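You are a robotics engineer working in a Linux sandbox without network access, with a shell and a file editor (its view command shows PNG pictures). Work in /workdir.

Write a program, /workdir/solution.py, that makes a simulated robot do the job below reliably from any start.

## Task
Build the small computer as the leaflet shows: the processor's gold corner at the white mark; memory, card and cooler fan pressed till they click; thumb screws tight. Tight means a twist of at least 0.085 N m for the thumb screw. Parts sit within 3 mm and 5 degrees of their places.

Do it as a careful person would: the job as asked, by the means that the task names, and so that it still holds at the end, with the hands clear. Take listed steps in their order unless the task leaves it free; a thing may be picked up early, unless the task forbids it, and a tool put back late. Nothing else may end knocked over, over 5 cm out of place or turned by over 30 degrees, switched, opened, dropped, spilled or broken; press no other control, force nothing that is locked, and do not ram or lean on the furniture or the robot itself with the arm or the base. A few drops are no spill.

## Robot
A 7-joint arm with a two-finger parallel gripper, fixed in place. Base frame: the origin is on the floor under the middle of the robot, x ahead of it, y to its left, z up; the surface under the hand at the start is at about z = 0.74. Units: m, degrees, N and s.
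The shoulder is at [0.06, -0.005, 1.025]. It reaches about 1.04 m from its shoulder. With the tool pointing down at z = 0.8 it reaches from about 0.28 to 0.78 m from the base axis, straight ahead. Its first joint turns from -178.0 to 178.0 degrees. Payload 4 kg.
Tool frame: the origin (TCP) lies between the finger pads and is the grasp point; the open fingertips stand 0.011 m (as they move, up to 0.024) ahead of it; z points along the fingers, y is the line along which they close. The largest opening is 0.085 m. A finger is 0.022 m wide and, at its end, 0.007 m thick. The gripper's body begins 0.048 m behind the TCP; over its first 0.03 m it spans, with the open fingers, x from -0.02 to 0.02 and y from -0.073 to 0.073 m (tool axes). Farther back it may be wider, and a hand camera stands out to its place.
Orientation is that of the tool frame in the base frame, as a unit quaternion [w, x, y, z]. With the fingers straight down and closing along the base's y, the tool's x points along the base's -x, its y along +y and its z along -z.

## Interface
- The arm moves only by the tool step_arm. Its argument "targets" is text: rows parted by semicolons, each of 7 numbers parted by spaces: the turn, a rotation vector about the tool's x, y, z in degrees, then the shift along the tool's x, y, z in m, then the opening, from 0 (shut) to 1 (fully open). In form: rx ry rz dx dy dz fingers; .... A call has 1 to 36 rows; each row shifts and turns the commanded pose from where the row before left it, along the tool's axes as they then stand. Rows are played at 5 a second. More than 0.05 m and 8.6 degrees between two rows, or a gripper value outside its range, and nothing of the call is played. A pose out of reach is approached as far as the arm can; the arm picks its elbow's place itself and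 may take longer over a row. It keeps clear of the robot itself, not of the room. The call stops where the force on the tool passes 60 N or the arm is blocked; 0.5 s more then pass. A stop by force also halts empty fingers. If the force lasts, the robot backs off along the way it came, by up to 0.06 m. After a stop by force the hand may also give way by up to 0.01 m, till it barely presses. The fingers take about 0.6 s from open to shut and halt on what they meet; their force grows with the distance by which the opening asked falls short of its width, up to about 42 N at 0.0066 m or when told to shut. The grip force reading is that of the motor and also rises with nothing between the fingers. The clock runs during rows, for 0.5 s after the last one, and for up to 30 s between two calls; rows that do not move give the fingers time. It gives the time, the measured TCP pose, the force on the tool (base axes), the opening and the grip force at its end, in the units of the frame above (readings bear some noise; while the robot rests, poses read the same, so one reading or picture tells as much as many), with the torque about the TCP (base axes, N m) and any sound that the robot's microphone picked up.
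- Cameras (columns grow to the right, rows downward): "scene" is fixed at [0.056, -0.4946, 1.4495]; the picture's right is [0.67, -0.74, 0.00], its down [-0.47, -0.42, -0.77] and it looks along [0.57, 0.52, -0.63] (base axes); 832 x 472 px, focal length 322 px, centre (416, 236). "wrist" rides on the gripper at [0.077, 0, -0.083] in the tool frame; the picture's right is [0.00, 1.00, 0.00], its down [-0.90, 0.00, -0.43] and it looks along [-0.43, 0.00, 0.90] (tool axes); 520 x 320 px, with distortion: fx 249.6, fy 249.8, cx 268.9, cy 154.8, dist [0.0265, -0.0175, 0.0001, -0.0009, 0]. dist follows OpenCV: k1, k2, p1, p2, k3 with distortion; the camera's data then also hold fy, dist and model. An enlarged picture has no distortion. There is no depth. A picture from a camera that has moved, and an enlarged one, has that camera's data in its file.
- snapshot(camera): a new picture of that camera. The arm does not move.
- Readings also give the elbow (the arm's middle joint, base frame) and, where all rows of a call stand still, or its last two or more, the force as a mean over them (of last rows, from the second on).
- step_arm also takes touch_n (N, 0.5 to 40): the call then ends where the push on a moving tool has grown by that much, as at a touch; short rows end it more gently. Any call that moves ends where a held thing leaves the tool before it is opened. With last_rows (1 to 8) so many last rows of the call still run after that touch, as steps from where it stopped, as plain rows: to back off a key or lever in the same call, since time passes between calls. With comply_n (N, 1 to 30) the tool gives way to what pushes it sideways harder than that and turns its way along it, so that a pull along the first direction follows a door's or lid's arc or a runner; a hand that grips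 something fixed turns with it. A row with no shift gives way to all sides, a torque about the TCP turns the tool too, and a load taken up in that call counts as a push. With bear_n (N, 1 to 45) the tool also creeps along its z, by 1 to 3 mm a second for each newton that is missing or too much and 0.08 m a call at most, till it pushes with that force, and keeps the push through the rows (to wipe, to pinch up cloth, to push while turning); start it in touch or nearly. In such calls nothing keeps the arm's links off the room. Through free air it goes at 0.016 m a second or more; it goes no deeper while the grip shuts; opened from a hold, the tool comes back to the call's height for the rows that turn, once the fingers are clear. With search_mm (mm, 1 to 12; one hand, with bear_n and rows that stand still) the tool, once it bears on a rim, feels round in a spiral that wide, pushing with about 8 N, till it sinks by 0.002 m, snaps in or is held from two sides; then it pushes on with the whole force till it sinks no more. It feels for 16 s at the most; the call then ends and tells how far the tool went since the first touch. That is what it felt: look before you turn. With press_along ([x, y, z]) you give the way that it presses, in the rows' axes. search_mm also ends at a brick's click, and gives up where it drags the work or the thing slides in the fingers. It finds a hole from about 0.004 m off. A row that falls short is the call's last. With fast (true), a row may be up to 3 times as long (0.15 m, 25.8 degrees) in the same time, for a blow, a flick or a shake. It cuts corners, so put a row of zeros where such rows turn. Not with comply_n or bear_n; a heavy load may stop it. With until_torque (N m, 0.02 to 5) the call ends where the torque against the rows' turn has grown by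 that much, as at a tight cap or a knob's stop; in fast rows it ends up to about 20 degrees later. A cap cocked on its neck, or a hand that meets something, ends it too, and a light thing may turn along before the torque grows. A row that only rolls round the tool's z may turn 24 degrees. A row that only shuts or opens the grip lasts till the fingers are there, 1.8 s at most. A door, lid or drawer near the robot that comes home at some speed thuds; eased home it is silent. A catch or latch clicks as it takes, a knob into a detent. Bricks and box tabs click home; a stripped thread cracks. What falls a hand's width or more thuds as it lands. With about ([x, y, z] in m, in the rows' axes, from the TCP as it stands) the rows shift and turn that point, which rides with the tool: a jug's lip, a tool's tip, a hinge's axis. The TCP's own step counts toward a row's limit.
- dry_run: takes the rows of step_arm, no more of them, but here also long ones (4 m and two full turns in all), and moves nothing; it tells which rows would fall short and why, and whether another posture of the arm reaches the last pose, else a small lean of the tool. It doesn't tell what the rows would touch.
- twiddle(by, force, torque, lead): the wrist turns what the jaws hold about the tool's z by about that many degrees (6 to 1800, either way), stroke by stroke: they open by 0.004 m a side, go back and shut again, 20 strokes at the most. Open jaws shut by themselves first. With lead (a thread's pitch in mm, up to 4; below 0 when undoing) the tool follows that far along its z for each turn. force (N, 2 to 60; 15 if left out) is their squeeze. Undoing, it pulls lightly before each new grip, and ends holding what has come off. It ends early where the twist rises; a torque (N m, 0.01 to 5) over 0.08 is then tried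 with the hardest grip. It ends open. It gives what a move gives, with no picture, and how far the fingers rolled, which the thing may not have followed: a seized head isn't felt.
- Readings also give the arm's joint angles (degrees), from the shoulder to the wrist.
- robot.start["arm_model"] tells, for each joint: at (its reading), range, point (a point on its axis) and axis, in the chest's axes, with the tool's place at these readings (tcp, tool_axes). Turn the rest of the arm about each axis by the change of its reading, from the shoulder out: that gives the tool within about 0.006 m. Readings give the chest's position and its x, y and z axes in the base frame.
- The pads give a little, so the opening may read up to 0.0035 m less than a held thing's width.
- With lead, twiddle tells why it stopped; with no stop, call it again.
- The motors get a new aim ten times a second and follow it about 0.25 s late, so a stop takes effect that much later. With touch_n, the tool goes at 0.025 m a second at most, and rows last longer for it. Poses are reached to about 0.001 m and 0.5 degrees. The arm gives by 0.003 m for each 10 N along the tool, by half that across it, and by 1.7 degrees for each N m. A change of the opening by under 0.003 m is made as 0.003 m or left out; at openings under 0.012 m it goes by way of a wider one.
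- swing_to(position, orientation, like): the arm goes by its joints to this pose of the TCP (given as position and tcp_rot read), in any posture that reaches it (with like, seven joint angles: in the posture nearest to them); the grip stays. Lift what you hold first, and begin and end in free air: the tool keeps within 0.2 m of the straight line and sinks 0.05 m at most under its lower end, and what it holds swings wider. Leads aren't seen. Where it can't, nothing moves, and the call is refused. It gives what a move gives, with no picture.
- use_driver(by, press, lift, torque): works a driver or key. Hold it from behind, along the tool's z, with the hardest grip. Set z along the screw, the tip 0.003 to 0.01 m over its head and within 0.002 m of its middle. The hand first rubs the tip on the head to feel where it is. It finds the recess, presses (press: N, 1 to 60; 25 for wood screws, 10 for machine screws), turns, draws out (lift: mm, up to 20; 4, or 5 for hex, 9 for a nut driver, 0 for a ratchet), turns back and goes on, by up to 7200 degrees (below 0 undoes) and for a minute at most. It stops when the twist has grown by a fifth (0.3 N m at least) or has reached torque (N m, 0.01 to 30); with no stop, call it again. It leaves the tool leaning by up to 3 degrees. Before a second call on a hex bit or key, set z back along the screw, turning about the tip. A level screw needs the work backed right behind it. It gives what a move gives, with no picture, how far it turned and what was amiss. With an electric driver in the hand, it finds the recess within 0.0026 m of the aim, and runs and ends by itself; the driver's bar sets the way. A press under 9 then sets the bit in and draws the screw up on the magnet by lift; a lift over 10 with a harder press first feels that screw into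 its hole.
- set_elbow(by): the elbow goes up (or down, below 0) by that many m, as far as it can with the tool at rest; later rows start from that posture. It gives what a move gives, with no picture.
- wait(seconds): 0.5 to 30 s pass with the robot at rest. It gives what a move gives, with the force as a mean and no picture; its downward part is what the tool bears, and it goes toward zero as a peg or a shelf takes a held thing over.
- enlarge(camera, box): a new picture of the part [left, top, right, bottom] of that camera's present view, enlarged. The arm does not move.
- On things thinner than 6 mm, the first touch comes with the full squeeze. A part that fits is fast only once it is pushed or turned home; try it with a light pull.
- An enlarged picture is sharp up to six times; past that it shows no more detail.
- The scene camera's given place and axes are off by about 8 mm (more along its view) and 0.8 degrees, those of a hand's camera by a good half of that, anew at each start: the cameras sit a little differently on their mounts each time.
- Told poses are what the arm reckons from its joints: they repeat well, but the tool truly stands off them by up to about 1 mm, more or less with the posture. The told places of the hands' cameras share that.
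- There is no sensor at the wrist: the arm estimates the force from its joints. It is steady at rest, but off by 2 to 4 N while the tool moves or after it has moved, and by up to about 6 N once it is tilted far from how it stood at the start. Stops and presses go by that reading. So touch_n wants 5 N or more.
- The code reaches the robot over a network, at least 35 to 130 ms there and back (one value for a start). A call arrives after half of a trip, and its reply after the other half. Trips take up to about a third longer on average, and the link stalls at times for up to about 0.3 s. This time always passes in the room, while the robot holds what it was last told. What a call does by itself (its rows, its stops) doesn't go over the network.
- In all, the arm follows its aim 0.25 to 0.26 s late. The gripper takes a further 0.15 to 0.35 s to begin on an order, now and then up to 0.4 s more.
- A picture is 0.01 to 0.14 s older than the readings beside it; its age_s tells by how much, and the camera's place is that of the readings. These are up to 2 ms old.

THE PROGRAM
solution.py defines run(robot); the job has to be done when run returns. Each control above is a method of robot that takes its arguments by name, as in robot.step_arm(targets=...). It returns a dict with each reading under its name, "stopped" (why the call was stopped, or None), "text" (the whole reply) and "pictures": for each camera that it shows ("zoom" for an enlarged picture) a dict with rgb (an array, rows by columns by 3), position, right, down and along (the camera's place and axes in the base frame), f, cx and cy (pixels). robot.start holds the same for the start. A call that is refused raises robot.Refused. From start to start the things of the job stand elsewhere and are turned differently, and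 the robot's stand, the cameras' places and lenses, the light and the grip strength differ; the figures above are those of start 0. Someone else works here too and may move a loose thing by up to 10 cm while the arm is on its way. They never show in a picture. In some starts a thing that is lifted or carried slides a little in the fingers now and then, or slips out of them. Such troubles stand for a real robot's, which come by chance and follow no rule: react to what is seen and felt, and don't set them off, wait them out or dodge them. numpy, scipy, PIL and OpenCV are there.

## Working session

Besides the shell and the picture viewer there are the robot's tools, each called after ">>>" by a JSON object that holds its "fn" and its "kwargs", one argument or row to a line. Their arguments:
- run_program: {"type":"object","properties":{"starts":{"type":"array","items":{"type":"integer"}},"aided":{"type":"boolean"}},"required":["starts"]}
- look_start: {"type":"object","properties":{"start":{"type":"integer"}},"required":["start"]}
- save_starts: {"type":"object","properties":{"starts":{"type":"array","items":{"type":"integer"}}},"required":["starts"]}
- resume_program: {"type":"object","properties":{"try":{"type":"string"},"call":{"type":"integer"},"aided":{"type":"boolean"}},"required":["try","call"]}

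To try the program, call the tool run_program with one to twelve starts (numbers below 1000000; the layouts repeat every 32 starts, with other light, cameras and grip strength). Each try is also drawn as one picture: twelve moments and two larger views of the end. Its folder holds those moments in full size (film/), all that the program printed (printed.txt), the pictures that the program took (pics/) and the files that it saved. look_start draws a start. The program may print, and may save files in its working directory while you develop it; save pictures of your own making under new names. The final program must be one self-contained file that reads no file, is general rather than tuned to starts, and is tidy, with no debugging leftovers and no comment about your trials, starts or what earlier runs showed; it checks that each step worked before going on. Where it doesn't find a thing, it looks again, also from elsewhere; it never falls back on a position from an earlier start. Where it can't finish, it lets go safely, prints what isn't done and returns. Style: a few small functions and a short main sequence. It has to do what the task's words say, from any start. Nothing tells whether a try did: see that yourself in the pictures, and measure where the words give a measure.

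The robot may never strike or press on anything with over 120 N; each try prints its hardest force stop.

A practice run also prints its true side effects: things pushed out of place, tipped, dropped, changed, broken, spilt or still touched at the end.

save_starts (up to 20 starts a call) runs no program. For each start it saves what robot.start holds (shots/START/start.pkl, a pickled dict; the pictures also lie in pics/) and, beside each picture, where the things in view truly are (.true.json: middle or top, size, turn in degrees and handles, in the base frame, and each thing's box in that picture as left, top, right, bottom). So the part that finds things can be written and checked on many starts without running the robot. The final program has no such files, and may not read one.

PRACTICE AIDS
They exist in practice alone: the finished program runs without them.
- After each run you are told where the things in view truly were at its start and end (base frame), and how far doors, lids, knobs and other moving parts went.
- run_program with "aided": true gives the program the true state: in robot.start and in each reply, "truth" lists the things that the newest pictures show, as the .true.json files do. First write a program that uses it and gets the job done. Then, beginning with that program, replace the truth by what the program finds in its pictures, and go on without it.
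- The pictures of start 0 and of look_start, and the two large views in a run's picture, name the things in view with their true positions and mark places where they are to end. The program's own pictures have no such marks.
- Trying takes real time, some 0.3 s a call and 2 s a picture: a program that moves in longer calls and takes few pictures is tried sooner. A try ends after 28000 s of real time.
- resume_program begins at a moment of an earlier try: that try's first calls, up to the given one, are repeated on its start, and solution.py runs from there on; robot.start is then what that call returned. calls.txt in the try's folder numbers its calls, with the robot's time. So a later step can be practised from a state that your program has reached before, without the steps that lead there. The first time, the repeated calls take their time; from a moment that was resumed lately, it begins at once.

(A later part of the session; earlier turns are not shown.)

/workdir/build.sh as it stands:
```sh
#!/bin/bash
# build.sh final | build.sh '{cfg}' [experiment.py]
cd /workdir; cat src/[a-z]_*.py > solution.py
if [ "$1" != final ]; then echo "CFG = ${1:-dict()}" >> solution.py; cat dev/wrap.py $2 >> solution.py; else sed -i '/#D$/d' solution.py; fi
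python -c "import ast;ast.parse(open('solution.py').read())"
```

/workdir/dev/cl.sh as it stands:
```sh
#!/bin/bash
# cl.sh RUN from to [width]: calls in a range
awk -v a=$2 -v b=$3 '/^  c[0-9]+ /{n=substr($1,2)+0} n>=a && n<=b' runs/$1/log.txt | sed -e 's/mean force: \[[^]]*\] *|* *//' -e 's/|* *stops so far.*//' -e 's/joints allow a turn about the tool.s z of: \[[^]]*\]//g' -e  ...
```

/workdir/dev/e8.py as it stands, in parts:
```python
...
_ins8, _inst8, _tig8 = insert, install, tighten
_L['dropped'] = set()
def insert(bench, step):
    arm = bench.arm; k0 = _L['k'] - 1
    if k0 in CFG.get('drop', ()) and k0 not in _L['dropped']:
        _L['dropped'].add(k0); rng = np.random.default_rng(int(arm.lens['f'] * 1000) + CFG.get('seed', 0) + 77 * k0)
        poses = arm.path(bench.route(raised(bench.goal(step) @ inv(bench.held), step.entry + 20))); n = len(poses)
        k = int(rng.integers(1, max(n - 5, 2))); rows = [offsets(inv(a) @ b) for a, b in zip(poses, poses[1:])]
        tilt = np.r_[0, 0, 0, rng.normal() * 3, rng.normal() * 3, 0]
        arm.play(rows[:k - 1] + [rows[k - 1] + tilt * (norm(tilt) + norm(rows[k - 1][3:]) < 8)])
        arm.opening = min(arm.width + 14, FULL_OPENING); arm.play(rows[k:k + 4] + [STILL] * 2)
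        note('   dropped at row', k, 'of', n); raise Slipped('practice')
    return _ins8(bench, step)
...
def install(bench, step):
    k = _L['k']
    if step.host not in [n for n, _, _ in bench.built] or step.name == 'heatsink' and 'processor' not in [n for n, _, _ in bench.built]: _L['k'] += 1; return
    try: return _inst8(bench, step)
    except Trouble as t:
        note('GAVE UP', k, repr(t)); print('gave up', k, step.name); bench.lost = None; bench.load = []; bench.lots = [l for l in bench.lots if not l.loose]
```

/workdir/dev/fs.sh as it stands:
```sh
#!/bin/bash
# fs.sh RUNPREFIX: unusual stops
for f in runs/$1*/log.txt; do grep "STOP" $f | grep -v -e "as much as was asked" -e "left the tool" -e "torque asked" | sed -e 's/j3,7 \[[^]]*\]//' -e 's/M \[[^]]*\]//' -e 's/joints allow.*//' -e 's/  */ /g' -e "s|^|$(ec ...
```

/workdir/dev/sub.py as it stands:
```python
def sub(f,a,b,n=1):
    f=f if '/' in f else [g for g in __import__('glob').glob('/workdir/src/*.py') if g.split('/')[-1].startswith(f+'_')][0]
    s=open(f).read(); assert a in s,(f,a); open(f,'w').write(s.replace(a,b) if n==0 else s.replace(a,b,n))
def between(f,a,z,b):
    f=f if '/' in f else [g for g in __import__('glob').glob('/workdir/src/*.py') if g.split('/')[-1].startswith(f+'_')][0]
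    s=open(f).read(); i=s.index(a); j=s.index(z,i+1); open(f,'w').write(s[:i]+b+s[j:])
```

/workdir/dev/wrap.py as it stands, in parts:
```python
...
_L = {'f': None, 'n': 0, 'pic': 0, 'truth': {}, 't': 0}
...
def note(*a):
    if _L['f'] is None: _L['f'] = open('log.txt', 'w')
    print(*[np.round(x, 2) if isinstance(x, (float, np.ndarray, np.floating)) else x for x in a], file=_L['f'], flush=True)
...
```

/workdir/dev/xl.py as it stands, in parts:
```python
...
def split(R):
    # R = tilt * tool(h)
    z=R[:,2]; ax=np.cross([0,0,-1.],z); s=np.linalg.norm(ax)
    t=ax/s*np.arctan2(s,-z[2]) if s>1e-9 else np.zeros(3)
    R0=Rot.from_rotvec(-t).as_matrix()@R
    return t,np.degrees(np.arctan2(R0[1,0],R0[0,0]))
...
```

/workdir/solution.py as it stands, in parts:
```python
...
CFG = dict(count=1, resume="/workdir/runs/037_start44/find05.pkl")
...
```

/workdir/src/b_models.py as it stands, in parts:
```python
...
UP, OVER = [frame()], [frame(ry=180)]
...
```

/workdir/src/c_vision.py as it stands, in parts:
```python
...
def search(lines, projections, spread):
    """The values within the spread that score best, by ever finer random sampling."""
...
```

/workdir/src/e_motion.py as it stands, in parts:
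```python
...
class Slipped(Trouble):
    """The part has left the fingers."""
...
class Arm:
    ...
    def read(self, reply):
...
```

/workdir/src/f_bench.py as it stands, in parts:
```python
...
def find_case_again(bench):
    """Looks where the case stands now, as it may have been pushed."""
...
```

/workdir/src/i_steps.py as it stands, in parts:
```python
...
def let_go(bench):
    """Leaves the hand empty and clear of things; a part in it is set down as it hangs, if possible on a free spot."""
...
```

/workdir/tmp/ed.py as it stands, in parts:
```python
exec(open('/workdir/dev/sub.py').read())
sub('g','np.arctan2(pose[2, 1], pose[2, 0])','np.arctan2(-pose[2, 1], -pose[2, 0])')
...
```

>>> {"fn": "resume_program", "kwargs": {
  "try": "037_start44",
  "call": 432,
  "aided": true
}}

```text
start 44: the program ran to its end; ended at 1595 s after 304 calls; force stops 1, the hardest at 60 N; side effects: none; picture: runs/038_start44/film.png
truly, at the start (base frame, m): small mainboard middle [0.289, 0.697, 0.768], turned -47.0 degrees; new processor middle [0.227, 0.378, 0.756], turned -29.0 degrees; small heatsink middle [0.185, 0.51, 0.757], turned -164.0 degrees; slim power unit middle [0.631, 0.336, 0.761], turned -41.0 degrees; twin drive cage middle [0.633, 0.19, 0.763], turned -26.0 degrees; small hard drive middle [0.703, 0.147, 0.78], turned -52.0 degrees; small hard drive middle [0.724, 0.12, 0.78], turned -52.0 degrees; white case fan middle [0.82, 0.263, 0.77], turned 167.0 degrees; thumb screw middle [0.297, 0.327, 0.763], turned -36.0 degrees; thumb screw middle [0.331, 0.302, 0.763], turned -36.0 degrees; thumb screw middle [0.365, 0.278, 0.763], turned -36.0 degrees; cooler fan middle [0.06, 0.564, 0.747], turned 78.0 degrees;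 blue memory module middle [0.481, 0.114, 0.76], turned -32.0 degrees; blue memory module middle [0.498, 0.141, 0.76], turned -32.0 degrees; network card middle [0.391, 0.212, 0.769], turned -61.0 degrees; card stand middle [0.393, 0.221, 0.746], turned 29.0 degrees
truly, at the end (base frame, m): small mainboard middle [0.391, 0.498, 0.77], turned -45.0 degrees; small heatsink middle [0.414, 0.501, 0.782], turned -45.0 degrees; slim power unit middle [0.631, 0.336, 0.761], turned -41.0 degrees; twin drive cage middle [0.633, 0.19, 0.763], turned -26.0 degrees; small hard drive middle [0.703, 0.147, 0.78], turned -52.0 degrees; small hard drive middle [0.724, 0.12, 0.78], turned -52.0 degrees; white case fan middle [0.82, 0.263, 0.77], turned 167.0 degrees; thumb screw middle [0.283, 0.498, 0.769], turned 144.0 degrees; thumb screw middle [0.331, 0.302, 0.763], turned -36.0 degrees; thumb screw middle [0.365, 0.278, 0.763], turned -36.0 degrees; cooler fan middle [0.414, 0.501, 0.801], turned 135.0 degrees; blue memory module middle [0.369, 0.467, 0.775], turned -45.0 degrees; blue memory module middle [0.498, 0.142, 0.76], turned -32.0 degrees; network card middle [0.374, 0.568, 0.784], turned -45.0 degrees; small computer case middle [0.433, 0.443, 0.775], turned -45.0 degrees; screw stand middle [0.331, 0.302, 0.748], turned -36.0 degrees
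```

```bash
cd /workdir && cat > dev/ow.sh <<'E'
#!/bin/bash
# ow.sh RUN [width]: overview of a whole (resumed) log
grep -e "== step" -e "   plan" -e FOUND -e TROUBLE -e "GAVE UP" -e "^END" -e Error -e "limit at" runs/$1/log.txt | sed -e 's/  */ /g' -e 's/-0\. /0 /g;s/-0\.\]/0]/g' -e 's/array//g' -e "s/[(),']//g" -e 's/\. / /g;s/\.\]/]/g' | cut -c1-${2:-170}
E
chmod +x dev/ow.sh; dev/ow.sh 038_start44 | head -40; grep "<drag" runs/038_start44/log.txt | cut -c1-150 | head
```

```text
== step 7 memory after call 433 cpu 1
 FOUND 1 memory [ 42 -129 -5] up [0 -1 0] m 0.86 true off [ 0.3 -0.8 -0.5] tilt 90 90 yaw -43.0 -43
 plan NONE
 FOUND 2 memory [-110 -144 -6] up [0 -1 0.01] m 0.88 true off [-0.1 -0.6 0.1] tilt 90 89 yaw -41.0 -41
 plan STAND [1  0  0.1] hold [-22.85 -22.27 15.5 ] [-0.61 0.79 0 ] lean 38 53 [31 4.5 0 43 ] cost 64 cpu 2.0
 FOUND 3 memory [ 264 -198 66] up [1 0 0] m 0.6 true off [-0.1 -0.1 0.6] tilt 90 90 yaw 168.0 -118
 plan mainboard hold [29.78 0 40.79] [-0.71 0 -0.71] lean 45 45 [ 5 14 0 17] cost 15 cpu 1.7
TROUBLE Troubleit does not click call 657
 FOUND 4 memory [-58 -28 32] up [0.09 0.02 1 ] m 0.65 true off [0  0.2 1 ] tilt 5 5 yaw -46.0 -46
 plan mainboard hold [ 0 0 44.95] [ 0 0 -1] lean 5 0 [ 5 11 0 17] cost 6 cpu 1.8
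 c723 1573s shift<press<press_from_above 7 [369.1 466.1 814.4] F [0.1 -0.5 -0.8] M [-0.02 0.12 0.05] w 0.0 g 32.9 j37 [-8.9 -18.1] STOP stopped in row 2: the force on the
END real 894 cpu 144
  c452 974s go<travel<drag 15  [370.9 322.6 789.8] F [0.0, -0.6, -0.3] M [0.03, 0.03, -0.17] w 0.0 g 33.1 j3,7 [-18.6, -3.0]  mean force: [0.03, -0.43
  c453 977s shift<drag<move_part 22 {'touch_n': 7} [371.2 321.8 768.3] F [0.0, 0.7, 0.1] M [-0.19, 0.08, -0.18] w 0.0 g 33.1 j3,7 [-17.3, -3.8] STOP s
  c454 978s shift<drag<move_part 5  [371.4 322.  768.2] F [-2.3, -1.9, 13.2] M [-0.25, 0.15, -0.17] w 0.0 g 31.0 j3,7 [-17.2, -3.8]  joints allow a tu
  c455 986s shift<drag<move_part 32 {'touch_n': 15} [259.9 418.5 768.1] F [5.0, -5.8, 13.7] M [0.0, -0.05, -0.09] w 0.0 g 30.8 j3,7 [-14.9, -20.2]  jo
  c456 988s shift<drag<move_part 7  [255.2 418.9 802. ] F [-0.8, 0.4, -1.9] M [-0.2, -0.04, -0.21] w 0.0 g 32.8 j3,7 [-16.9, -18.9]  joints allow a tu
```

```bash
cd /workdir && dev/cl.sh 038_start44 548 640 150 | grep -e "^held" -e "^depth" -e "^then" -e "^searched" -e "^travel" -e "^top" -e "^felt" | head -50
```

```text
felt [ 0.11 -0.23 0.35 0.33 0.15 0 ]
held [-2.39 0.03 0. 0 0 0.02] 0.6
depth [ 0.04 0.19 10.56 0.15 0.06 -0.12]
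searched [-4.59 -0.31 5.73 0.58 -1.07 0.44]
then [-4.44 -0.07 4.72 0.64 -1.1 0.58]
held [-2.09 -0.15 0 0 0. 0.17] 0.46
depth [ 0.5 -0.06 6.34 -0.13 0.22 -0.05]
then [-0.05 0.04 6.39 -0.13 0.5 -0.1 ]
searched [-2.98 -1.3 5.73 1.34 0.56 -0.04]
then [-3.05 -0.17 5. 1.38 0.85 0.01]
held [-3.83 0.06 -0.13 0.02 -3.78 0.04] 0.61
depth [-0.38 0.56 8. 0.23 -0.14 -0.18]
then [-1.16 -0.4 5.79 0.06 0.68 -0.08]
travel 2.9
top [ 0.68 0.01 -4.52 0. 0 0.12]
top [-0.09 0.65 -4.52 0. 0 0.12] False
```

```bash
cd /workdir; ./build.sh 'dict(count=1, resume="/workdir/runs/037_start47/find03.pkl")' dev/e8.py
```

```text
(no output)
```

>>> {"fn": "resume_program", "kwargs": {
  "try": "037_start47",
  "call": 292,
  "aided": true
}}

```text
start 47: the program ran to its end; ended at 1211 s after 274 calls; force stops 0; side effects: none; picture: runs/039_start47/film.png
truly, at the start (base frame, m): small mainboard middle [0.177, 0.602, 0.768], turned -33.0 degrees; new processor middle [0.177, 0.384, 0.756], turned -19.0 degrees; small heatsink middle [0.033, 0.502, 0.757], turned 60.0 degrees; slim power unit middle [0.549, 0.271, 0.761], turned 132.0 degrees; twin drive cage middle [0.61, 0.207, 0.763], turned 150.0 degrees; small hard drive middle [0.685, 0.156, 0.78], turned -25.0 degrees; small hard drive middle [0.715, 0.142, 0.78], turned -25.0 degrees; white case fan middle [0.618, 0.066, 0.77], turned -108.0 degrees; thumb screw middle [0.205, 0.294, 0.763], turned -44.0 degrees; thumb screw middle [0.235, 0.265, 0.763], turned -44.0 degrees; cooler fan middle [-0.016, 0.635, 0.747], turned -70.0 degrees; blue memory module middle [0.498, 0.104, 0.76], turned -52.0 degrees; blue memory module middle [0.523, 0.123, 0.76], turned -52.0 degrees; network card middle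 [0.344, 0.197, 0.769], turned -14.0 degrees; memory stand middle [0.511, 0.114, 0.746], turned -52.0 degrees; drive stand middle [0.7, 0.149, 0.751], turned 65.0 degrees
truly, at the end (base frame, m): small mainboard middle [0.356, 0.463, 0.77], turned -45.0 degrees; small heatsink middle [0.379, 0.466, 0.782], turned 135.0 degrees; slim power unit middle [0.549, 0.271, 0.761], turned 132.0 degrees; twin drive cage middle [0.61, 0.207, 0.763], turned 150.0 degrees; small hard drive middle [0.685, 0.156, 0.78], turned -25.0 degrees; small hard drive middle [0.715, 0.142, 0.78], turned -25.0 degrees; white case fan middle [0.618, 0.066, 0.77], turned -108.0 degrees; thumb screw middle [0.205, 0.294, 0.763], turned -44.0 degrees; thumb screw middle [0.235, 0.265, 0.763], turned -44.0 degrees; thumb screw middle [0.247, 0.462, 0.769], turned 111.0 degrees; cooler fan middle [0.379, 0.466, 0.801], turned 135.0 degrees; blue memory module middle [0.498, 0.104, 0.76], turned -52.0 degrees; blue memory module middle [0.523, 0.123, 0.76], turned -52.0 degrees; network card middle [0.339, 0.533, 0.784], turned -45.0 degrees; small computer case middle [0.398, 0.407, 0.775], turned -45.0 degrees; board rest middle [0.177, 0.602, 0.747], turned -33.0 degrees
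```

```bash
cd /workdir && dev/ow.sh 039_start47 | head -50
```

```text
== step 6 card after call 293 cpu 1
 FOUND 1 card [115 -84 11] up [-0.99 0.13 -0.03] m 0.67 true off [0  -0.8 -0.2] tilt 92 92 yaw -135.0 -133
 plan TABLE [-1 0 0] hold [-16.05 48.12 27.35] [ 0.95 -0.31 0.03] lean 10 18 [40.43 10 0.52 52.43] cost 124 cpu 2.1
 FOUND 2 card [-441 -158 -4] up [-0.99 0.13 0 ] m 0.69 true off [-0.4 0.4 0 ] tilt 90 90 yaw -82.0 -82
 plan STAND [0 1 0] hold [-16.28 5.64 24 ] [ 0.71 -0.71 0 ] lean 38 45 [48 6 0 60] cost 113 cpu 1.7
 FOUND 3 card [ 107 -184 43] up [0.05 1 0 ] m 0.76 true off [ 0.3 -0.3 0 ] tilt 90 90 yaw -14.0 -13
 plan TABLE [1 0 0] hold [25.79 43.87 19.5 ] [-0.71 -0.71 0 ] lean 42 45 [15 11 0 27] cost 77 cpu 1.8
 FOUND 4 card [-440 -158 -1] up [ 1 0 -0.01] m 0.83 true off [-0.2 -0.1 0.4] tilt 90 91 yaw -46.0 -40
 plan STAND [0 0 1] hold [24.32 34 30.18] [-0.61 0 -0.79] lean 53 38 [20 11 0 32] cost 75 cpu 2.0
TROUBLE Slippedit slipped out of the fingers call 442
 FOUND 5 card [-444 -161 -1] up [ 1 0 -0.01] m 0.83 true off [-0.3 -0.6 0.4] tilt 90 90 yaw -44.0 -28
 plan STAND [0 0 1] hold [24.32 34 30.18] [-0.61 0 -0.79] lean 53 38 [20 11 0 32] cost 75 cpu 1.7
 FOUND 6 card [ 112 -184 21] up [-0.06 0 1 ] m 0.72 true off [ 0  -0.7 0.3] tilt 4 4 yaw -14.0 -14
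 plan mainboard hold [0 0 57.84] [ 0 0 -1] lean 4 0 [ 1.5 15 0 13.5] cost 5 cpu 1.8
END real 556 cpu 159
```

```bash
cd /workdir; cat > dev/sl.py <<'E'
import glob,re,collections,sys
C=collections.Counter(); N=collections.Counter()
for f in sorted(glob.glob('runs/0*/log.txt')):
    run=f.split('/')[1]
    if int(run[:3])<28: continue
    step=None; first=True
    for l in open(f):
        if l.startswith('== step'): step=' '.join(l.split()[3:5]).replace(' after',''); first=0
        if l.startswith('   plan'): first+=1; N[step]+=first==1
        if 'STOP' in l and 'left the tool' in l and first==1:
            C[step,l.split()[2][-14:]]+=1
for s in N: print(s,N[s],{k[1]:v for k,v in C.items() if k[0]==s})
E
python dev/sl.py | cut -c1-200; ./build.sh 'dict(tight=True)' dev/e8.py
```

```text
mainboard 44 {}
thumb screw 107 {'take<move_part': 1, '<travel<insert': 1}
processor 42 {'take<move_part': 1, '<travel<insert': 7}
heatsink 42 {'<travel<insert': 1}
cooler fan 42 {'<travel<insert': 1}
card 43 {'take<move_part': 1, '<travel<insert': 1}
memory 87 {'<travel<insert': 3, 'take<move_part': 2, 'd_in<move_part': 1}
power unit 42 {'take<move_part': 2, '<travel<insert': 1}
cage 42 {'ravel<put_down': 1, 'd_in<move_part': 1}
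case fan 34 {'<travel<insert': 1}
drive 64 {'<set_down<take': 1}
```

```bash
cd /workdir && cat > tmp/ps.py <<'E'
import glob,re
for f in sorted(glob.glob('runs/0*/log.txt')):
    run=f.split('/')[1]
    if int(run[:3])<28: continue
    t=open(f).read()
    if '== step 3 ' not in t: continue
    t=t[t.index('== step 3 '):]; L=t[t.index('\nfelt'):].split('\n')[1:9]
    g=lambda l: re.search(r' w ([\d.]+) g ([\d.]+)',l)
    z=lambda l: re.search(r'\[\s*([-\d.]+)\s+([-\d.]+)\s+([-\d.]+)\s*\] F',l).group(3)
    out=[]
    for l in L[1:]:
        if g(l): out.append('%s/%s'%g(l).groups()+(' SLIP z%s %s'%(z(l),re.search(r'row \d+',l).group(0)) if 'left the tool' in l else ''))
        if 'left the tool' in l: break
    h=re.search(r'\nheld (.*)',t).group(1)
    print(run[:3]+'/'+run[9:],' '.join(L[0].replace('[',' ').split()[1:4]),*out[:3],'' if 'SLIP' in ' '.join(out) else re.sub(' +',' ',h)[:20])
E
python tmp/ps.py | cut -c1-130
```

```text
028/0 0.05 -0.23 0.44 30.5/19.8 30.5/20.4 30.5/19.7 [-0.61 0.03 -0. 0.03
028/1 0.22 0.19 0.89 30.4/16.7 30.4/16.4 30.4/16.5 [-0.63 0.11 0. 0.18 
028/10 -0.11 0.32 -0.61 29.3/0.2 SLIP z781.9 row 3 
028/12 0.06 0.62 0.93 30.3/17.1 30.3/17.3 28.9/0.1 SLIP z865.3 row 9 
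028/2 0.27 -0.15 1.16 30.4/22.7 30.4/23.1 30.4/22.8 [-0.79 0.06 -0. -0.0
028/4 0.12 0.37 0.6 30.2/16.2 30.2/16.9 30.2/16.4 [-0.79 0.11 -0. 0.03
028/7 0.39 -0.11 1.08 30.4/19.8 30.4/20.3 30.4/20.3 [-1.04 0.09 -0. -0.1
028/9 0.4 0.16 0.99 30.4/19.3 30.4/19.0 30.4/18.8 [-0.72 0.02 -0. 0.14
031/11 0.19 0.32 0.9 30.3/18.5 30.3/18.2 30.3/18.4 [-0.72 0.07 0. 0. 0.
031/13 0.51 0.21 0.79 30.4/16.7 30.4/16.9 30.4/17.0 [-1.05 0.08 0. 0. 0.
031/14 0.51 0.45 1.07 30.4/18.9 30.4/18.4 30.4/19.0 [-0.97 -0.01 0. 0. 0
031/16 -0.09 -0.04 0.91 30.4/18.0 30.4/17.8 30.4/18.0 [-0.32 0.12 0. 0. 0.
031/17 0.02 -0.3 -0.22 30.3/17.9 30.3/17.6 28.9/0.1 SLIP z865.5 row 4 
031/18 0.05 0.22 0.71 30.4/16.9 30.4/17.0 30.4/16.7 [-0.85 -0.07 0. 0. 0
031/3 0.29 0.08 0.88 30.4/21.5 30.4/20.8 28.4/0.0 SLIP z853.2 row 12 
031/7 -0.32 -0.39 1.13 30.4/20.3 30.4/20.0 30.4/20.3 [-0.62 0.07 0. 0. 0.
033/1 0.27 -0.14 0.91 30.4/16.9 30.4/16.5 30.4/16.6 [-0.51 0.06 0. 0. 0.
033/15 -0.18 -0.14 1.07 30.3/20.3 30.3/20.3 30.3/20.2 [-0.35 0.01 0. 0. 0.
033/19 0.56 0.34 0.69 30.4/19.2 30.4/18.8 30.4/19.2 [-0.68 0.02 0. 0. 0.
033/5 0.45 0.2 1.17 30.2/18.3 30.2/18.1 30.2/18.5 [ 0.29 -0.09 1.58 0.
033/6 -0.35 0.31 0.4 30.4/16.2 30.4/16.4 30.4/16.8 [-1. 0. 0. -0. 0. -0
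033/8 0.04 0.21 1.03 30.5/16.2 30.5/15.8 30.5/20.9 [-0.47 -0.12 0. -0. 
034/32 -0.31 0.54 0.84 30.4/17.4 30.4/17.2 26.0/0.1 SLIP z866.2 row 3 
034/33 -0.3 0.28 1.16 30.4/18.7 30.4/18.0 30.4/18.4 [-0.54 0.1 0. 0. 0. 
034/34 0.61 0.02 0.68 30.4/17.5 30.4/17.2 30.4/17.5 [-0.76 -0.05 0. 0. 0
034/35 0.19 0.24 1.19 30.4/20.4 30.4/20.3 30.4/19.4 [-0.3 0.12 0. 0. 0. 
034/36 -0.13 0.3 0.92 30.5/18.1 30.5/17.7 30.5/18.4 [-0.24 0.11 0. 0. 0.
034/37 0.21 0.34 0.56 30.5/18.4 30.5/19.0 28.3/0.0 SLIP z838.4 row 13 
034/38 -0.15 -0.56 0.7 30.4/17.6 30.4/17.3 30.4/16.7 [ 0.21 -0.18 0. -0. 
034/39 0.13 0.02 0.82 30.4/19.8 30.4/19.4 28.7/0.0 SLIP z865.9 row 4 
034/40 0.45 0.11 1.22 30.2/17.4 30.2/17.7 30.2/17.5 [-0.98 -0.23 0. -0. 
034/41 0.25 0.41 0.62 30.4/17.1 30.4/17.0 30.4/16.9 [-0.68 -0.03 0. 0. 0
034/42 0.19 -0.06 0.66 30.4/18.0 30.4/18.3 30.4/18.6 [-0.31 0.1 0. 0. 0. 
034/43 0.5 0.27 1.02 30.5/16.9 30.5/17.3 30.5/17.4 [-1.31 0.04 0. 0. 0.
037/44 0. 0.22 0.66 30.4/19.2 30.4/19.6 30.4/18.7 [-0.52 0.06 0. 0. 0.
037/45 -0.03 -0.06 0.87 30.2/17.7 30.2/17.5 30.2/17.9 [-0.62 -0.07 0. 0. 0
037/46 0.04 -0.24 0.94 30.4/17.9 30.4/17.7 30.4/17.8 [-0.35 -0.01 0. 0. 0
037/47 -0.6 0.05 1.15 30.4/16.3 30.4/16.2 28.7/0.0 SLIP z866.3 row 5 
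037/48 -0.45 0.66 1.03 30.4/17.6 30.4/17.9 30.4/17.6 [ 0.02 0.09 0. -0. 0
037/49 0.23 -0.11 0.91 30.4/18.2 30.4/18.0 30.4/18.2 [-1.23 -0.18 0. -0. 
037/50 -0.52 -0.1 0.76 30.4/16.6 30.4/16.2 30.4/16.7 [-0.16 0.04 0. 0. 0.
037/51 0.27 0.21 0.59 30.4/16.0 30.4/16.2 30.4/16.6 [-0.51 0.08 0. 0. 0.
```

```bash
cd /workdir; python - <<'E'
exec(open('/workdir/dev/sub.py').read())
f='/workdir/dev/e8.py'
sub(f,"_L['dropped'] = set()","_L['dropped'] = []\nclass Practice(Exception): pass")
sub(f,"k0 not in _L['dropped']:","_L['dropped'].count(k0) < CFG.get('times', 1) and isinstance(step.host, str):")
sub(f,"_L['dropped'].add(k0); rng = np.random.default_rng(int(arm.lens['f'] * 1000) + CFG.get('seed', 0) + 77 * k0)","_L['dropped'].append(k0); rng = np.random.default_rng(int(arm.lens['f'] * 1000) + CFG.get('seed', 0) + 77 * k0 + 1000 * len(_L['dropped']))")
sub(f,"note('   dropped at row', k, 'of', n); raise Slipped('practice')","note('TROUBLE practice drop at row', k, 'of', n); raise Practice()")
sub(f,"""    try: return _inst8(bench, step)
""","""    try: return _inst8(bench, step)
    except Practice:
        _L['k'] = k; bench.lost, bench.load = bench.arm.tool @ bench.held, []
        with suppress(Trouble): let_go(bench); find_case_again(bench)
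        return install(bench, step)
""")
E
./build.sh 'dict(count=5, drop=(3,), times=4, seed=5)' dev/e8.py
```

```text
(no output)
```

>>> {"fn": "run_program", "kwargs": {
  "starts": [64,66,68,71,74,77,79,82],
  "aided": true
}}

```text
start 64: the program ran to its end; ended at 810 s after 370 calls; force stops 0; side effects: none; picture: runs/040_start64/film.png
truly, at the start (base frame, m): small mainboard middle [0.582, 0.369, 0.768], turned -102.0 degrees; new processor middle [0.318, 0.219, 0.756], turned -98.0 degrees; small heatsink middle [0.412, 0.343, 0.757], turned 149.0 degrees; slim power unit middle [0.51, -0.156, 0.761], turned -93.0 degrees; twin drive cage middle [0.721, -0.216, 0.763], turned 124.0 degrees; small hard drive middle [0.644, -0.339, 0.78], turned -111.0 degrees; small hard drive middle [0.632, -0.371, 0.78], turned -111.0 degrees; white case fan middle [0.408, -0.422, 0.77], turned -38.0 degrees; thumb screw middle [0.32, 0.069, 0.763], turned -62.0 degrees; thumb screw middle [0.34, 0.032, 0.763], turned -62.0 degrees; thumb screw middle [0.359, -0.005, 0.763], turned -62.0 degrees; cooler fan middle [0.417, 0.492, 0.747], turned -117.0 degrees; blue memory module middle [0.364, -0.177, 0.76], turned -105.0 degrees; blue memory module middle [0.395, -0.185, 0.76], turned -105.0 degrees; network card middle [0.353, -0.086, 0.769], turned -90.0 degrees; memory stand middle [0.38, -0.181, 0.746], turned -105.0 degrees
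truly, at the end (base frame, m): small mainboard middle [0.529, 0.125, 0.77], turned -90.0 degrees; small heatsink middle [0.547, 0.111, 0.782], turned -90.0 degrees; slim power unit middle [0.51, -0.156, 0.761], turned -93.0 degrees; twin drive cage middle [0.721, -0.216, 0.763], turned 124.0 degrees; small hard drive middle [0.644, -0.339, 0.78], turned -111.0 degrees; small hard drive middle [0.632, -0.371, 0.78], turned -111.0 degrees; white case fan middle [0.408, -0.422, 0.77], turned -38.0 degrees; thumb screw middle [0.452, 0.202, 0.769], turned 101.0 degrees; thumb screw middle [0.573, 0.048, 0.769], turned 100.0 degrees; thumb screw middle [0.359, -0.005, 0.763], turned -62.0 degrees; cooler fan middle [0.417, 0.492, 0.747], turned -117.0 degrees; blue memory module middle [0.364, -0.177, 0.76], turned -105.0 degrees; blue memory module middle [0.395, -0.185, 0.76], turned -105.0 degrees; network card middle [0.353, -0.086, 0.769], turned -90.0 degrees; small computer case middle [0.519, 0.057, 0.775], turned -90.0 degrees; screw stand middle [0.34, 0.032, 0.748], turned -62.0 degrees

start 66: the program ran to its end; ended at 1322 s after 534 calls; force stops 0; side effects: none; picture: runs/040_start66/film.png
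truly, at the start (base frame, m): small mainboard middle [0.312, 0.593, 0.768], turned -45.0 degrees; new processor middle [0.205, 0.314, 0.756], turned -52.0 degrees; small heatsink middle [0.249, 0.429, 0.757], turned -139.0 degrees; slim power unit middle [0.823, 0.25, 0.761], turned -125.0 degrees; twin drive cage middle [0.701, -0.066, 0.763], turned 36.0 degrees; small hard drive middle [0.727, 0.201, 0.78], turned -76.0 degrees; small hard drive middle [0.735, 0.168, 0.78], turned -76.0 degrees; white case fan middle [0.727, 0.061, 0.77], turned -122.0 degrees; thumb screw middle [0.326, 0.277, 0.763], turned -42.0 degrees; thumb screw middle [0.357, 0.249, 0.763], turned -42.0 degrees; thumb screw middle [0.388, 0.221, 0.763], turned -42.0 degrees; cooler fan middle [0.143, 0.527, 0.747], turned 69.0 degrees; blue memory module middle [0.565, 0.09, 0.76], turned -52.0 degrees; blue memory module middle [0.59, 0.11, 0.76], turned -52.0 degrees; network card middle [0.455, 0.08, 0.769], turned -53.0 degrees; processor rest middle [0.205, 0.314, 0.747], turned -52.0 degrees
truly, at the end (base frame, m): small mainboard middle [0.427, 0.392, 0.77], turned -45.0 degrees; small heatsink middle [0.45, 0.394, 0.782], turned -45.0 degrees; slim power unit middle [0.823, 0.25, 0.761], turned -125.0 degrees; twin drive cage middle [0.701, -0.066, 0.763], turned 36.0 degrees; small hard drive middle [0.727, 0.201, 0.78], turned -76.0 degrees; small hard drive middle [0.735, 0.168, 0.78], turned -76.0 degrees; white case fan middle [0.727, 0.061, 0.77], turned -122.0 degrees; thumb screw middle [0.318, 0.392, 0.769], turned 117.0 degrees; thumb screw middle [0.512, 0.368, 0.769], turned 116.0 degrees; thumb screw middle [0.388, 0.221, 0.763], turned -42.0 degrees; cooler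 fan middle [0.143, 0.527, 0.747], turned 69.0 degrees; blue memory module middle [0.565, 0.09, 0.76], turned -52.0 degrees; blue memory module middle [0.59, 0.11, 0.76], turned -52.0 degrees; network card middle [0.455, 0.08, 0.769], turned -53.0 degrees; small computer case middle [0.468, 0.337, 0.775], turned -45.0 degrees; screw stand middle [0.357, 0.249, 0.748], turned -42.0 degrees

start 68: the program ran to its end; ended at 1967 s after 761 calls; force stops 0; side effects: none; picture: runs/040_start68/film.png
truly, at the start (base frame, m): small mainboard middle [0.331, 0.62, 0.768], turned -27.0 degrees; new processor middle [0.298, 0.346, 0.756], turned -68.0 degrees; small heatsink middle [0.219, 0.46, 0.757], turned 14.0 degrees; slim power unit middle [0.713, 0.279, 0.761], turned -45.0 degrees; twin drive cage middle [0.78, 0.214, 0.763], turned -64.0 degrees; small hard drive middle [0.818, 0.109, 0.78], turned -77.0 degrees; small hard drive middle [0.826, 0.076, 0.78], turned -77.0 degrees; white case fan middle [0.724, 0.011, 0.77], turned 121.0 degrees; thumb screw middle [0.378, 0.293, 0.763], turned -48.0 degrees; thumb screw middle [0.406, 0.262, 0.763], turned -48.0 degrees; thumb screw middle [0.435, 0.231, 0.763], turned -48.0 degrees; cooler fan middle [0.155, 0.556, 0.747], turned -159.0 degrees; blue memory module middle [0.592, 0.045, 0.76], turned -24.0 degrees; blue memory module middle [0.604, 0.074, 0.76], turned -24.0 degrees; network card middle [0.475, 0.127, 0.769], turned -70.0 degrees; card stand middle [0.479, 0.136, 0.746], turned 20.0 degrees
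truly, at the end (base frame, m): small mainboard middle [0.462, 0.426, 0.77], turned -45.0 degrees; new processor middle [0.509, 0.181, 0.742], turned 73.0 degrees; small heatsink middle [0.219, 0.46, 0.757], turned 14.0 degrees; slim power unit middle [0.713, 0.279, 0.761], turned -45.0 degrees; twin drive cage middle [0.78, 0.214, 0.763], turned -64.0 degrees; small hard drive middle [0.818, 0.109, 0.78], turned -77.0 degrees; small hard drive middle [0.826, 0.076, 0.78], turned -77.0 degrees; white case fan middle [0.724, 0.011, 0.77], turned 121.0 degrees; thumb screw middle [0.353, 0.426, 0.769], turned 115.0 degrees; thumb screw middle [0.548, 0.403, 0.769], turned 116.0 degrees; thumb screw middle [0.434, 0.23, 0.763], turned -48.0 degrees; cooler fan middle [0.155, 0.556, 0.747], turned -159.0 degrees; blue memory module middle [0.592, 0.045, 0.76], turned -24.0 degrees; blue memory module middle [0.604, 0.074, 0.76], turned -24.0 degrees; network card middle [0.463, 0.125, 0.769], turned -75.0 degrees; card stand middle [0.472, 0.135, 0.746], turned 15.0 degrees
gave up 3 processor

start 71: the program ran to its end; ended at 834 s after 384 calls; force stops 0; side effects: none; picture: runs/040_start71/film.png
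truly, at the start (base frame, m): small mainboard middle [0.289, 0.627, 0.768], turned -41.0 degrees; new processor middle [0.267, 0.325, 0.756], turned -59.0 degrees; small heatsink middle [0.262, 0.451, 0.757], turned 126.0 degrees; slim power unit middle [0.73, -0.054, 0.761], turned 173.0 degrees; twin drive cage middle [0.684, 0.193, 0.763], turned 115.0 degrees; small hard drive middle [0.821, 0.258, 0.78], turned -53.0 degrees; small hard drive middle [0.842, 0.231, 0.78], turned -53.0 degrees; white case fan middle [0.555, 0.016, 0.77], turned -29.0 degrees; thumb screw middle [0.353, 0.279, 0.763], turned -61.0 degrees; thumb screw middle [0.374, 0.243, 0.763], turned -61.0 degrees; thumb screw middle [0.394, 0.206, 0.763], turned -61.0 degrees; cooler fan middle [0.091, 0.518, 0.747], turned 79.0 degrees; blue memory module middle [0.59, 0.062, 0.76], turned -44.0 degrees; blue memory module middle [0.612, 0.085, 0.76], turned -44.0 degrees; network card middle [0.426, 0.15, 0.769], turned -43.0 degrees; card stand middle [0.425, 0.159, 0.746], turned 47.0 degrees
truly, at the end (base frame, m): small mainboard middle [0.462, 0.427, 0.77], turned -45.0 degrees; small heatsink middle [0.485, 0.43, 0.782], turned 135.0 degrees; twin drive cage middle [0.684, 0.193, 0.763], turned 115.0 degrees; small hard drive middle [0.821, 0.258, 0.78], turned -53.0 degrees; small hard drive middle [0.842, 0.231, 0.78], turned -53.0 degrees; white case fan middle [0.555, 0.016, 0.77], turned -29.0 degrees; thumb screw middle [0.353, 0.279, 0.763], turned -61.0 degrees; thumb screw middle [0.548, 0.404, 0.769], turned 112.0 degrees; thumb screw middle [0.353, 0.427, 0.769], turned 115.0 degrees; cooler fan middle [0.091, 0.518, 0.747], turned 79.0 degrees; blue memory module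 middle [0.59, 0.062, 0.76], turned -44.0 degrees; blue memory module middle [0.612, 0.085, 0.76], turned -44.0 degrees; network card middle [0.426, 0.15, 0.769], turned -43.0 degrees; small computer case middle [0.504, 0.372, 0.775], turned -45.0 degrees; leaflet middle [0.677, 0.566, 0.873], turned -39.0 degrees; screw stand middle [0.374, 0.243, 0.748], turned -61.0 degrees

start 74: the program ran to its end; ended at 992 s after 435 calls; force stops 0; side effects: none; picture: runs/040_start74/film.png
truly, at the start (base frame, m): small mainboard middle [0.28, 0.742, 0.768], turned -36.0 degrees; new processor middle [0.189, 0.495, 0.756], turned -20.0 degrees; small heatsink middle [0.137, 0.612, 0.757], turned 137.0 degrees; slim power unit middle [0.607, 0.382, 0.761], turned -41.0 degrees; twin drive cage middle [0.765, 0.371, 0.763], turned 119.0 degrees; small hard drive middle [0.675, 0.251, 0.78], turned -33.0 degrees; small hard drive middle [0.704, 0.233, 0.78], turned -33.0 degrees; white case fan middle [0.753, 0.161, 0.77], turned -152.0 degrees; thumb screw middle [0.274, 0.455, 0.763], turned -44.0 degrees; thumb screw middle [0.304, 0.426, 0.763], turned -44.0 degrees; thumb screw middle [0.334, 0.397, 0.763], turned -44.0 degrees; cooler fan middle [0.045, 0.695, 0.747], turned 152.0 degrees; blue memory module middle [0.461, 0.213, 0.76], turned -76.0 degrees; blue memory module middle [0.492, 0.221, 0.76], turned -76.0 degrees; network card middle [0.38, 0.329, 0.769], turned -63.0 degrees; processor rest middle [0.189, 0.495, 0.747], turned -20.0 degrees
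truly, at the end (base frame, m): small mainboard middle [0.391, 0.568, 0.77], turned -45.0 degrees; small heatsink middle [0.414, 0.571, 0.782], turned 135.0 degrees; slim power unit middle [0.607, 0.382, 0.761], turned -41.0 degrees; twin drive cage middle [0.765, 0.371, 0.763], turned 119.0 degrees; small hard drive middle [0.675, 0.251, 0.78], turned -33.0 degrees; small hard drive middle [0.704, 0.233, 0.78], turned -33.0 degrees; white case fan middle [0.753, 0.161, 0.77], turned -152.0 degrees; thumb screw middle [0.274, 0.455, 0.763], turned -44.0 degrees; thumb screw middle [0.477, 0.545, 0.769], turned 115.0 degrees; thumb screw middle [0.283, 0.568, 0.769], turned 145.0 degrees; cooler fan middle [0.045, 0.695, 0.747], turned 152.0 degrees; blue memory module middle [0.461, 0.213, 0.76], turned -76.0 degrees; blue memory module middle [0.492, 0.218, 0.76], turned -76.0 degrees; network card middle [0.38, 0.329, 0.769], turned -63.0 degrees; small computer case middle [0.433, 0.513, 0.775], turned -45.0 degrees; screw stand middle [0.304, 0.426, 0.748], turned -44.0 degrees

start 77: the program ran to its end; ended at 986 s after 450 calls; force stops 0; side effects: none; picture: runs/040_start77/film.png
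truly, at the start (base frame, m): small mainboard middle [0.566, 0.285, 0.768], turned -114.0 degrees; new processor middle [0.372, 0.139, 0.756], turned -100.0 degrees; small heatsink middle [0.3, 0.216, 0.757], turned -178.0 degrees; slim power unit middle [0.51, -0.263, 0.761], turned 87.0 degrees; twin drive cage middle [0.453, -0.435, 0.763], turned 125.0 degrees; small hard drive middle [0.636, -0.341, 0.78], turned -66.0 degrees; small hard drive middle [0.65, -0.372, 0.78], turned -66.0 degrees; white case fan middle [0.792, -0.393, 0.77], turned -72.0 degrees; thumb screw middle [0.331, 0.013, 0.763], turned -105.0 degrees; thumb screw middle [0.32, -0.028, 0.763], turned -105.0 degrees; thumb screw middle [0.309, -0.068, 0.763], turned -105.0 degrees; cooler fan middle [0.384, 0.353, 0.747], turned -75.0 degrees; blue memory module middle [0.365, -0.29, 0.76], turned -102.0 degrees; blue memory module middle [0.396, -0.297, 0.76], turned -102.0 degrees; network card middle [0.34, -0.145, 0.769], turned -85.0 degrees; small computer case middle [0.519, -0.043, 0.775], turned -90.0 degrees
truly, at the end (base frame, m): small mainboard middle [0.528, 0.025, 0.77], turned -90.0 degrees; small heatsink middle [0.546, 0.012, 0.782], turned -90.0 degrees; slim power unit middle [0.51, -0.263, 0.761], turned 87.0 degrees; twin drive cage middle [0.453, -0.435, 0.763], turned 125.0 degrees; small hard drive middle [0.636, -0.341, 0.78], turned -66.0 degrees; small hard drive middle [0.65, -0.372, 0.78], turned -66.0 degrees; white case fan middle [0.792, -0.393, 0.77], turned -72.0 degrees; thumb screw middle [0.331, 0.013, 0.763], turned -105.0 degrees; thumb screw middle [0.573, -0.052, 0.769], turned 71.0 degrees; thumb screw middle [0.452, 0.102, 0.769], turned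 71.0 degrees; cooler fan middle [0.384, 0.353, 0.747], turned -75.0 degrees; blue memory module middle [0.365, -0.29, 0.76], turned -102.0 degrees; blue memory module middle [0.396, -0.297, 0.76], turned -102.0 degrees; network card middle [0.34, -0.145, 0.769], turned -85.0 degrees; small computer case middle [0.519, -0.043, 0.775], turned -90.0 degrees; processor rest middle [0.372, 0.139, 0.747], turned -100.0 degrees

start 79: the program ran to its end; ended at 724 s after 344 calls; force stops 0; side effects: none; picture: runs/040_start79/film.png
truly, at the start (base frame, m): small mainboard middle [0.177, 0.602, 0.768], turned -33.0 degrees; new processor middle [0.177, 0.384, 0.756], turned -19.0 degrees; small heatsink middle [0.033, 0.502, 0.757], turned 60.0 degrees; slim power unit middle [0.549, 0.271, 0.761], turned 132.0 degrees; twin drive cage middle [0.61, 0.207, 0.763], turned 150.0 degrees; small hard drive middle [0.685, 0.156, 0.78], turned -25.0 degrees; small hard drive middle [0.715, 0.142, 0.78], turned -25.0 degrees; white case fan middle [0.618, 0.066, 0.77], turned -108.0 degrees; thumb screw middle [0.205, 0.294, 0.763], turned -44.0 degrees; thumb screw middle [0.235, 0.265, 0.763], turned -44.0 degrees; thumb screw middle [0.265, 0.236, 0.763], turned -44.0 degrees; cooler fan middle [-0.016, 0.635, 0.747], turned -70.0 degrees; blue memory module middle [0.498, 0.104, 0.76], turned -52.0 degrees; blue memory module middle [0.523, 0.123, 0.76], turned -52.0 degrees; network card middle [0.344, 0.197, 0.769], turned -14.0 degrees; small computer case middle [0.398, 0.407, 0.775], turned -45.0 degrees
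truly, at the end (base frame, m): small mainboard middle [0.356, 0.462, 0.77], turned -45.0 degrees; small heatsink middle [0.379, 0.465, 0.782], turned 135.0 degrees; slim power unit middle [0.549, 0.271, 0.761], turned 132.0 degrees; twin drive cage middle [0.61, 0.207, 0.763], turned 150.0 degrees; small hard drive middle [0.685, 0.156, 0.78], turned -25.0 degrees; small hard drive middle [0.715, 0.142, 0.78], turned -25.0 degrees; white case fan middle [0.618, 0.066, 0.77], turned -108.0 degrees; thumb screw middle [0.205, 0.295, 0.763], turned -44.0 degrees; thumb screw middle [0.441, 0.439, 0.769], turned 115.0 degrees; thumb screw middle [0.247, 0.462, 0.769], turned 146.0 degrees; cooler fan middle [-0.016, 0.635, 0.747], turned -70.0 degrees; blue memory module middle [0.498, 0.104, 0.76], turned -52.0 degrees; blue memory module middle [0.523, 0.123, 0.76], turned -52.0 degrees; network card middle [0.344, 0.197, 0.769], turned -14.0 degrees; small computer case middle [0.397, 0.407, 0.775], turned -45.0 degrees; processor rest middle [0.177, 0.384, 0.747], turned -19.0 degrees

start 82: the program ran to its end; ended at 768 s after 355 calls; force stops 1, the hardest at 60 N; side effects: none; picture: runs/040_start82/film.png
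truly, at the start (base frame, m): small mainboard middle [0.215, 0.641, 0.768], turned -18.0 degrees; new processor middle [0.197, 0.319, 0.756], turned -38.0 degrees; small heatsink middle [0.091, 0.486, 0.757], turned 123.0 degrees; slim power unit middle [0.58, 0.29, 0.761], turned -42.0 degrees; twin drive cage middle [0.675, -0.02, 0.763], turned 47.0 degrees; small hard drive middle [0.729, 0.162, 0.78], turned -24.0 degrees; small hard drive middle [0.76, 0.148, 0.78], turned -24.0 degrees; white case fan middle [0.407, 0.088, 0.77], turned -151.0 degrees; thumb screw middle [0.313, 0.267, 0.763], turned -64.0 degrees; thumb screw middle [0.331, 0.23, 0.763], turned -64.0 degrees; cooler fan middle [-0.017, 0.583, 0.747], turned 67.0 degrees; blue memory module middle [0.498, 0.128, 0.76], turned -33.0 degrees; blue memory module middle [0.516, 0.155, 0.76], turned -33.0 degrees; network card middle [0.369, 0.166, 0.769], turned -36.0 degrees; card stand middle [0.367, 0.175, 0.746], turned 54.0 degrees; memory stand middle [0.507, 0.141, 0.746], turned -33.0 degrees
truly, at the end (base frame, m): small mainboard middle [0.356, 0.462, 0.77], turned -45.0 degrees; small heatsink middle [0.379, 0.465, 0.782], turned 135.0 degrees; slim power unit middle [0.58, 0.29, 0.761], turned -42.0 degrees; twin drive cage middle [0.675, -0.02, 0.763], turned 47.0 degrees; small hard drive middle [0.729, 0.162, 0.78], turned -24.0 degrees; small hard drive middle [0.76, 0.148, 0.78], turned -24.0 degrees; white case fan middle [0.407, 0.088, 0.77], turned -151.0 degrees; thumb screw middle [0.294, 0.305, 0.763], turned -64.0 degrees; thumb screw middle [0.442, 0.439, 0.769], turned 84.0 degrees; thumb screw middle [0.247, 0.462, 0.769], turned 139.0 degrees; cooler fan middle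 [-0.017, 0.583, 0.747], turned 67.0 degrees; blue memory module middle [0.498, 0.128, 0.76], turned -33.0 degrees; blue memory module middle [0.516, 0.155, 0.76], turned -33.0 degrees; network card middle [0.369, 0.166, 0.769], turned -36.0 degrees; small computer case middle [0.398, 0.407, 0.775], turned -45.0 degrees; screw stand middle [0.313, 0.267, 0.748], turned -64.0 degrees
```

```bash
cd /workdir; dev/ow.sh 040_start68 175 | sed -n '/step 3/,$p' | head -50; dev/fs.sh 040 | cut -c1-220 | head
```

```text
== step 3 processor after call 159 cpu 76
 plan mainboard hold [ 0 0 25.45] [ 0 0 -1] lean 0 0 [30.8 2.8 0 42.8] cost 11 cpu 0.4
TROUBLE practice drop at row 3 of 13
== step 3 processor after call 178 cpu 79
 FOUND 2 processor [-108 -122 -6] up [-0.01 0 1 ] m 0.81 true off [-0.5 0.2 -0.3] tilt 0 1 yaw -67.0 -67
 plan TABLE [0 0 1] hold [-0.39 -3.98 24.92] [ 0.01 -0.21 -0.98] lean 12 12 [38 10 8.55 43 ] cost 55 cpu 2.3
TROUBLE Slippedit slipped out of the fingers call 205
 FOUND 3 processor [-105 -125 -6] up [0 0 1] m 0.73 true off [-0.8 0.1 -0.3] tilt 0 0 yaw -67.0 -67
 plan TABLE [0 0 1] hold [-1.69 -2.2 25.9 ] [ 0.02 -0.04 -1 ] lean 2 2 [35.89 10 6.39 47.89] cost 49 cpu 2.5
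TROUBLE Troublethe arm did not get where it should call 247
 FOUND 4 processor [ 154 -179 22] up [-0.59 0.79 -0.16] m 0.24 true off [-145.1 223  -28.2] tilt 0 99 yaw -67.0 30
 FOUND 5 processor [-106 -125 -6] up [-0.01 0 1 ] m 0.71 true off [-0.5 0.6 -0.2] tilt 0 1 yaw -67.0 -67
 plan TABLE [0 0 1] hold [-0.56 -5.13 24.54] [ 0.02 0.1 -0.99] lean 6 6 [38.13 10 8.65 50.13] cost 49 cpu 1.9
 FOUND 6 processor [-200 -77 -6] up [ 0 0 1] m 0.78 true off [-1.1 0  -0.4] tilt 0 0 yaw -72.0 -72
 plan mainboard hold [ 0 0 25.45] [ 0 0 -1] lean 0 0 [30.8 2.8 0 42.8] cost 11 cpu 2.3
TROUBLE practice drop at row 2 of 13
== step 3 processor after call 334 cpu 204
 FOUND 7 processor [-203 -96 -5] up [-0.01 0.01 -1 ] m 0.68 true off [14.3 11.3 77.4] tilt 1 179 yaw -72.0 -55
 plan TABLE [-0 0 -1] hold [ 0 0 -19.51] [ 0 0 1] lean 0 0 [37.6 3.8 0 49.6] cost 100 cpu 2.1
TROUBLE Slippedit slipped out of the fingers call 361
 FOUND 8 processor [ 171 -115 -6] up [-0.01 0 -1 ] m 0.71 true off [ 0.2 0.7 -0.3] tilt 180 180 yaw 90.0 -91
 plan TABLE [1  0  0.3] hold [ 18.65 0 -18.83] [-0.71 0 0.71] lean 45 60 [37.6 3.8 0 40.6] cost 85 cpu 2.0
 FOUND 9 processor [ 128 -149 1] up [-0.36 -0.01 0.93] m 0.77 true off [0.3 0.8 0.2] tilt 20 21 yaw 92.0 92
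 plan mainboard hold [ 0 0 25.45] [ 0 0 -1] lean 21 0 [30.8 2.8 0 42.8] cost 12 cpu 1.9
TROUBLE practice drop at row 7 of 33
== step 3 processor after call 436 cpu 270
 FOUND 10 processor [ 107 -126 -6] up [ 0 0 1] m 0.82 true off [-0.7 0.4 -0.4] tilt 0 0 yaw 71.0 71
 plan mainboard hold [ 0 0 25.45] [ 0 0 -1] lean 0 0 [30.8 2.8 0 35.8] cost 12 cpu 2.2
TROUBLE practice drop at row 11 of 26
== step 3 processor after call 469 cpu 292
 FOUND 11 processor [ 66 -41 8] up [ 0.35 0 -0.94] m 0.82 true off [-0.6 0.9 -0.5] tilt 160 159 yaw 134.0 134
 plan TABLE [1  0  0.3] hold [ 27.38 -1.53 -18.43] [-0.76 0.05 0.65] lean 29 55 [37.59 10 0.12 49.59] cost 64 cpu 2.2
 FOUND 12 processor [ 140 -131 -6] up [0 0 -1] m 0.7 true off [-0.6 0.9 -0.1] tilt 180 180 yaw 73.0 72
 plan TABLE [-1  0  0.3] hold [-18.65 0 -18.83] [ 0.71 0 0.71] lean 45 60 [37.6 3.8 0 49.6] cost 91 cpu 2.2
TROUBLE Troubleit is not where it was call 521
 FOUND 13 processor [ 140 -130 -6] up [ 0.01 -0.01 -1 ] m 0.7 true off [-0.5 1  0 ] tilt 180 179 yaw 73.0 72
 plan TABLE [-1  0  0.3] hold [-18.65 0 -18.83] [ 0.71 0 0.71] lean 45 60 [37.6 3.8 0 49.6] cost 91 cpu 2.2
TROUBLE Troubleit is not where it was call 546
 FOUND 14 processor [ 140 -131 -6] up [ 0.01 -0.01 -1 ] m 0.72 true off [-0.6 1  -0.3] tilt 180 179 yaw 73.0 72
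 plan TABLE [-1  0  0.3] hold [-18.65 0 -18.83] [ 0.71 0 0.71] lean 45 60 [37.6 3.8 0 49.6] cost 91 cpu 2.0
TROUBLE Troubleit is not where it was call 571
 FOUND 15 processor [ 139 -131 -6] up [-0.01 0 -1 ] m 0.69 true off [-0.3 1  -0.4] tilt 180 180 yaw 73.0 72
 plan TABLE [-1  0  0.3] hold [-18.65 0 -18.83] [ 0.71 0 0.71] lean 45 60 [37.6 3.8 0 49.6] cost 91 cpu 2.1
TROUBLE Troubleit is not where it was call 599
 FOUND 16 processor [ 139 -131 -6] up [ 0 -0.01 -1 ] m 0.72 true off [-0.5 0.9 -0.2] tilt 180 179 yaw 73.0 72
 plan TABLE [-1  0  0.3] hold [-18.65 0 -18.83] [ 0.71 0 0.71] lean 45 60 [37.6 3.8 0 49.6] cost 91 cpu 1.9
TROUBLE Troubleit is not where it was call 624
 FOUND 17 processor [ 140 -131 -6] up [0 -0.01 -1 ] m 0.67 true off [-0.5 1.1 -0.5] tilt 180 179 yaw 73.0 72
 plan TABLE [-1  0  0.3] hold [-18.65 0 -18.83] [ 0.71 0 0.71] lean 45 60 [37.6 3.8 0 49.6] cost 92 cpu 2.2
TROUBLE Troubleit is not where it was call 649
71 c121 212s lower<insert<insert 4 {'bear_n': 10, 'search_mm': 3} [547.2 403.7 800.4] F [1.6, -1.2, 0.3] w 13.9 g 45.8 STOP stopped in row 4: it sank and bears again, or is held from two sides; the commanded pose is now 
82 c168 335s grip<take<move_part 3 [259.7 368.4 765.8] F [0.2, -0.3, -0.3] w 29.2 g 13.0 STOP stopped in row 2: the force on the tool passed its limit at 60 N (the readings are from after the stop); the commanded pose is
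```

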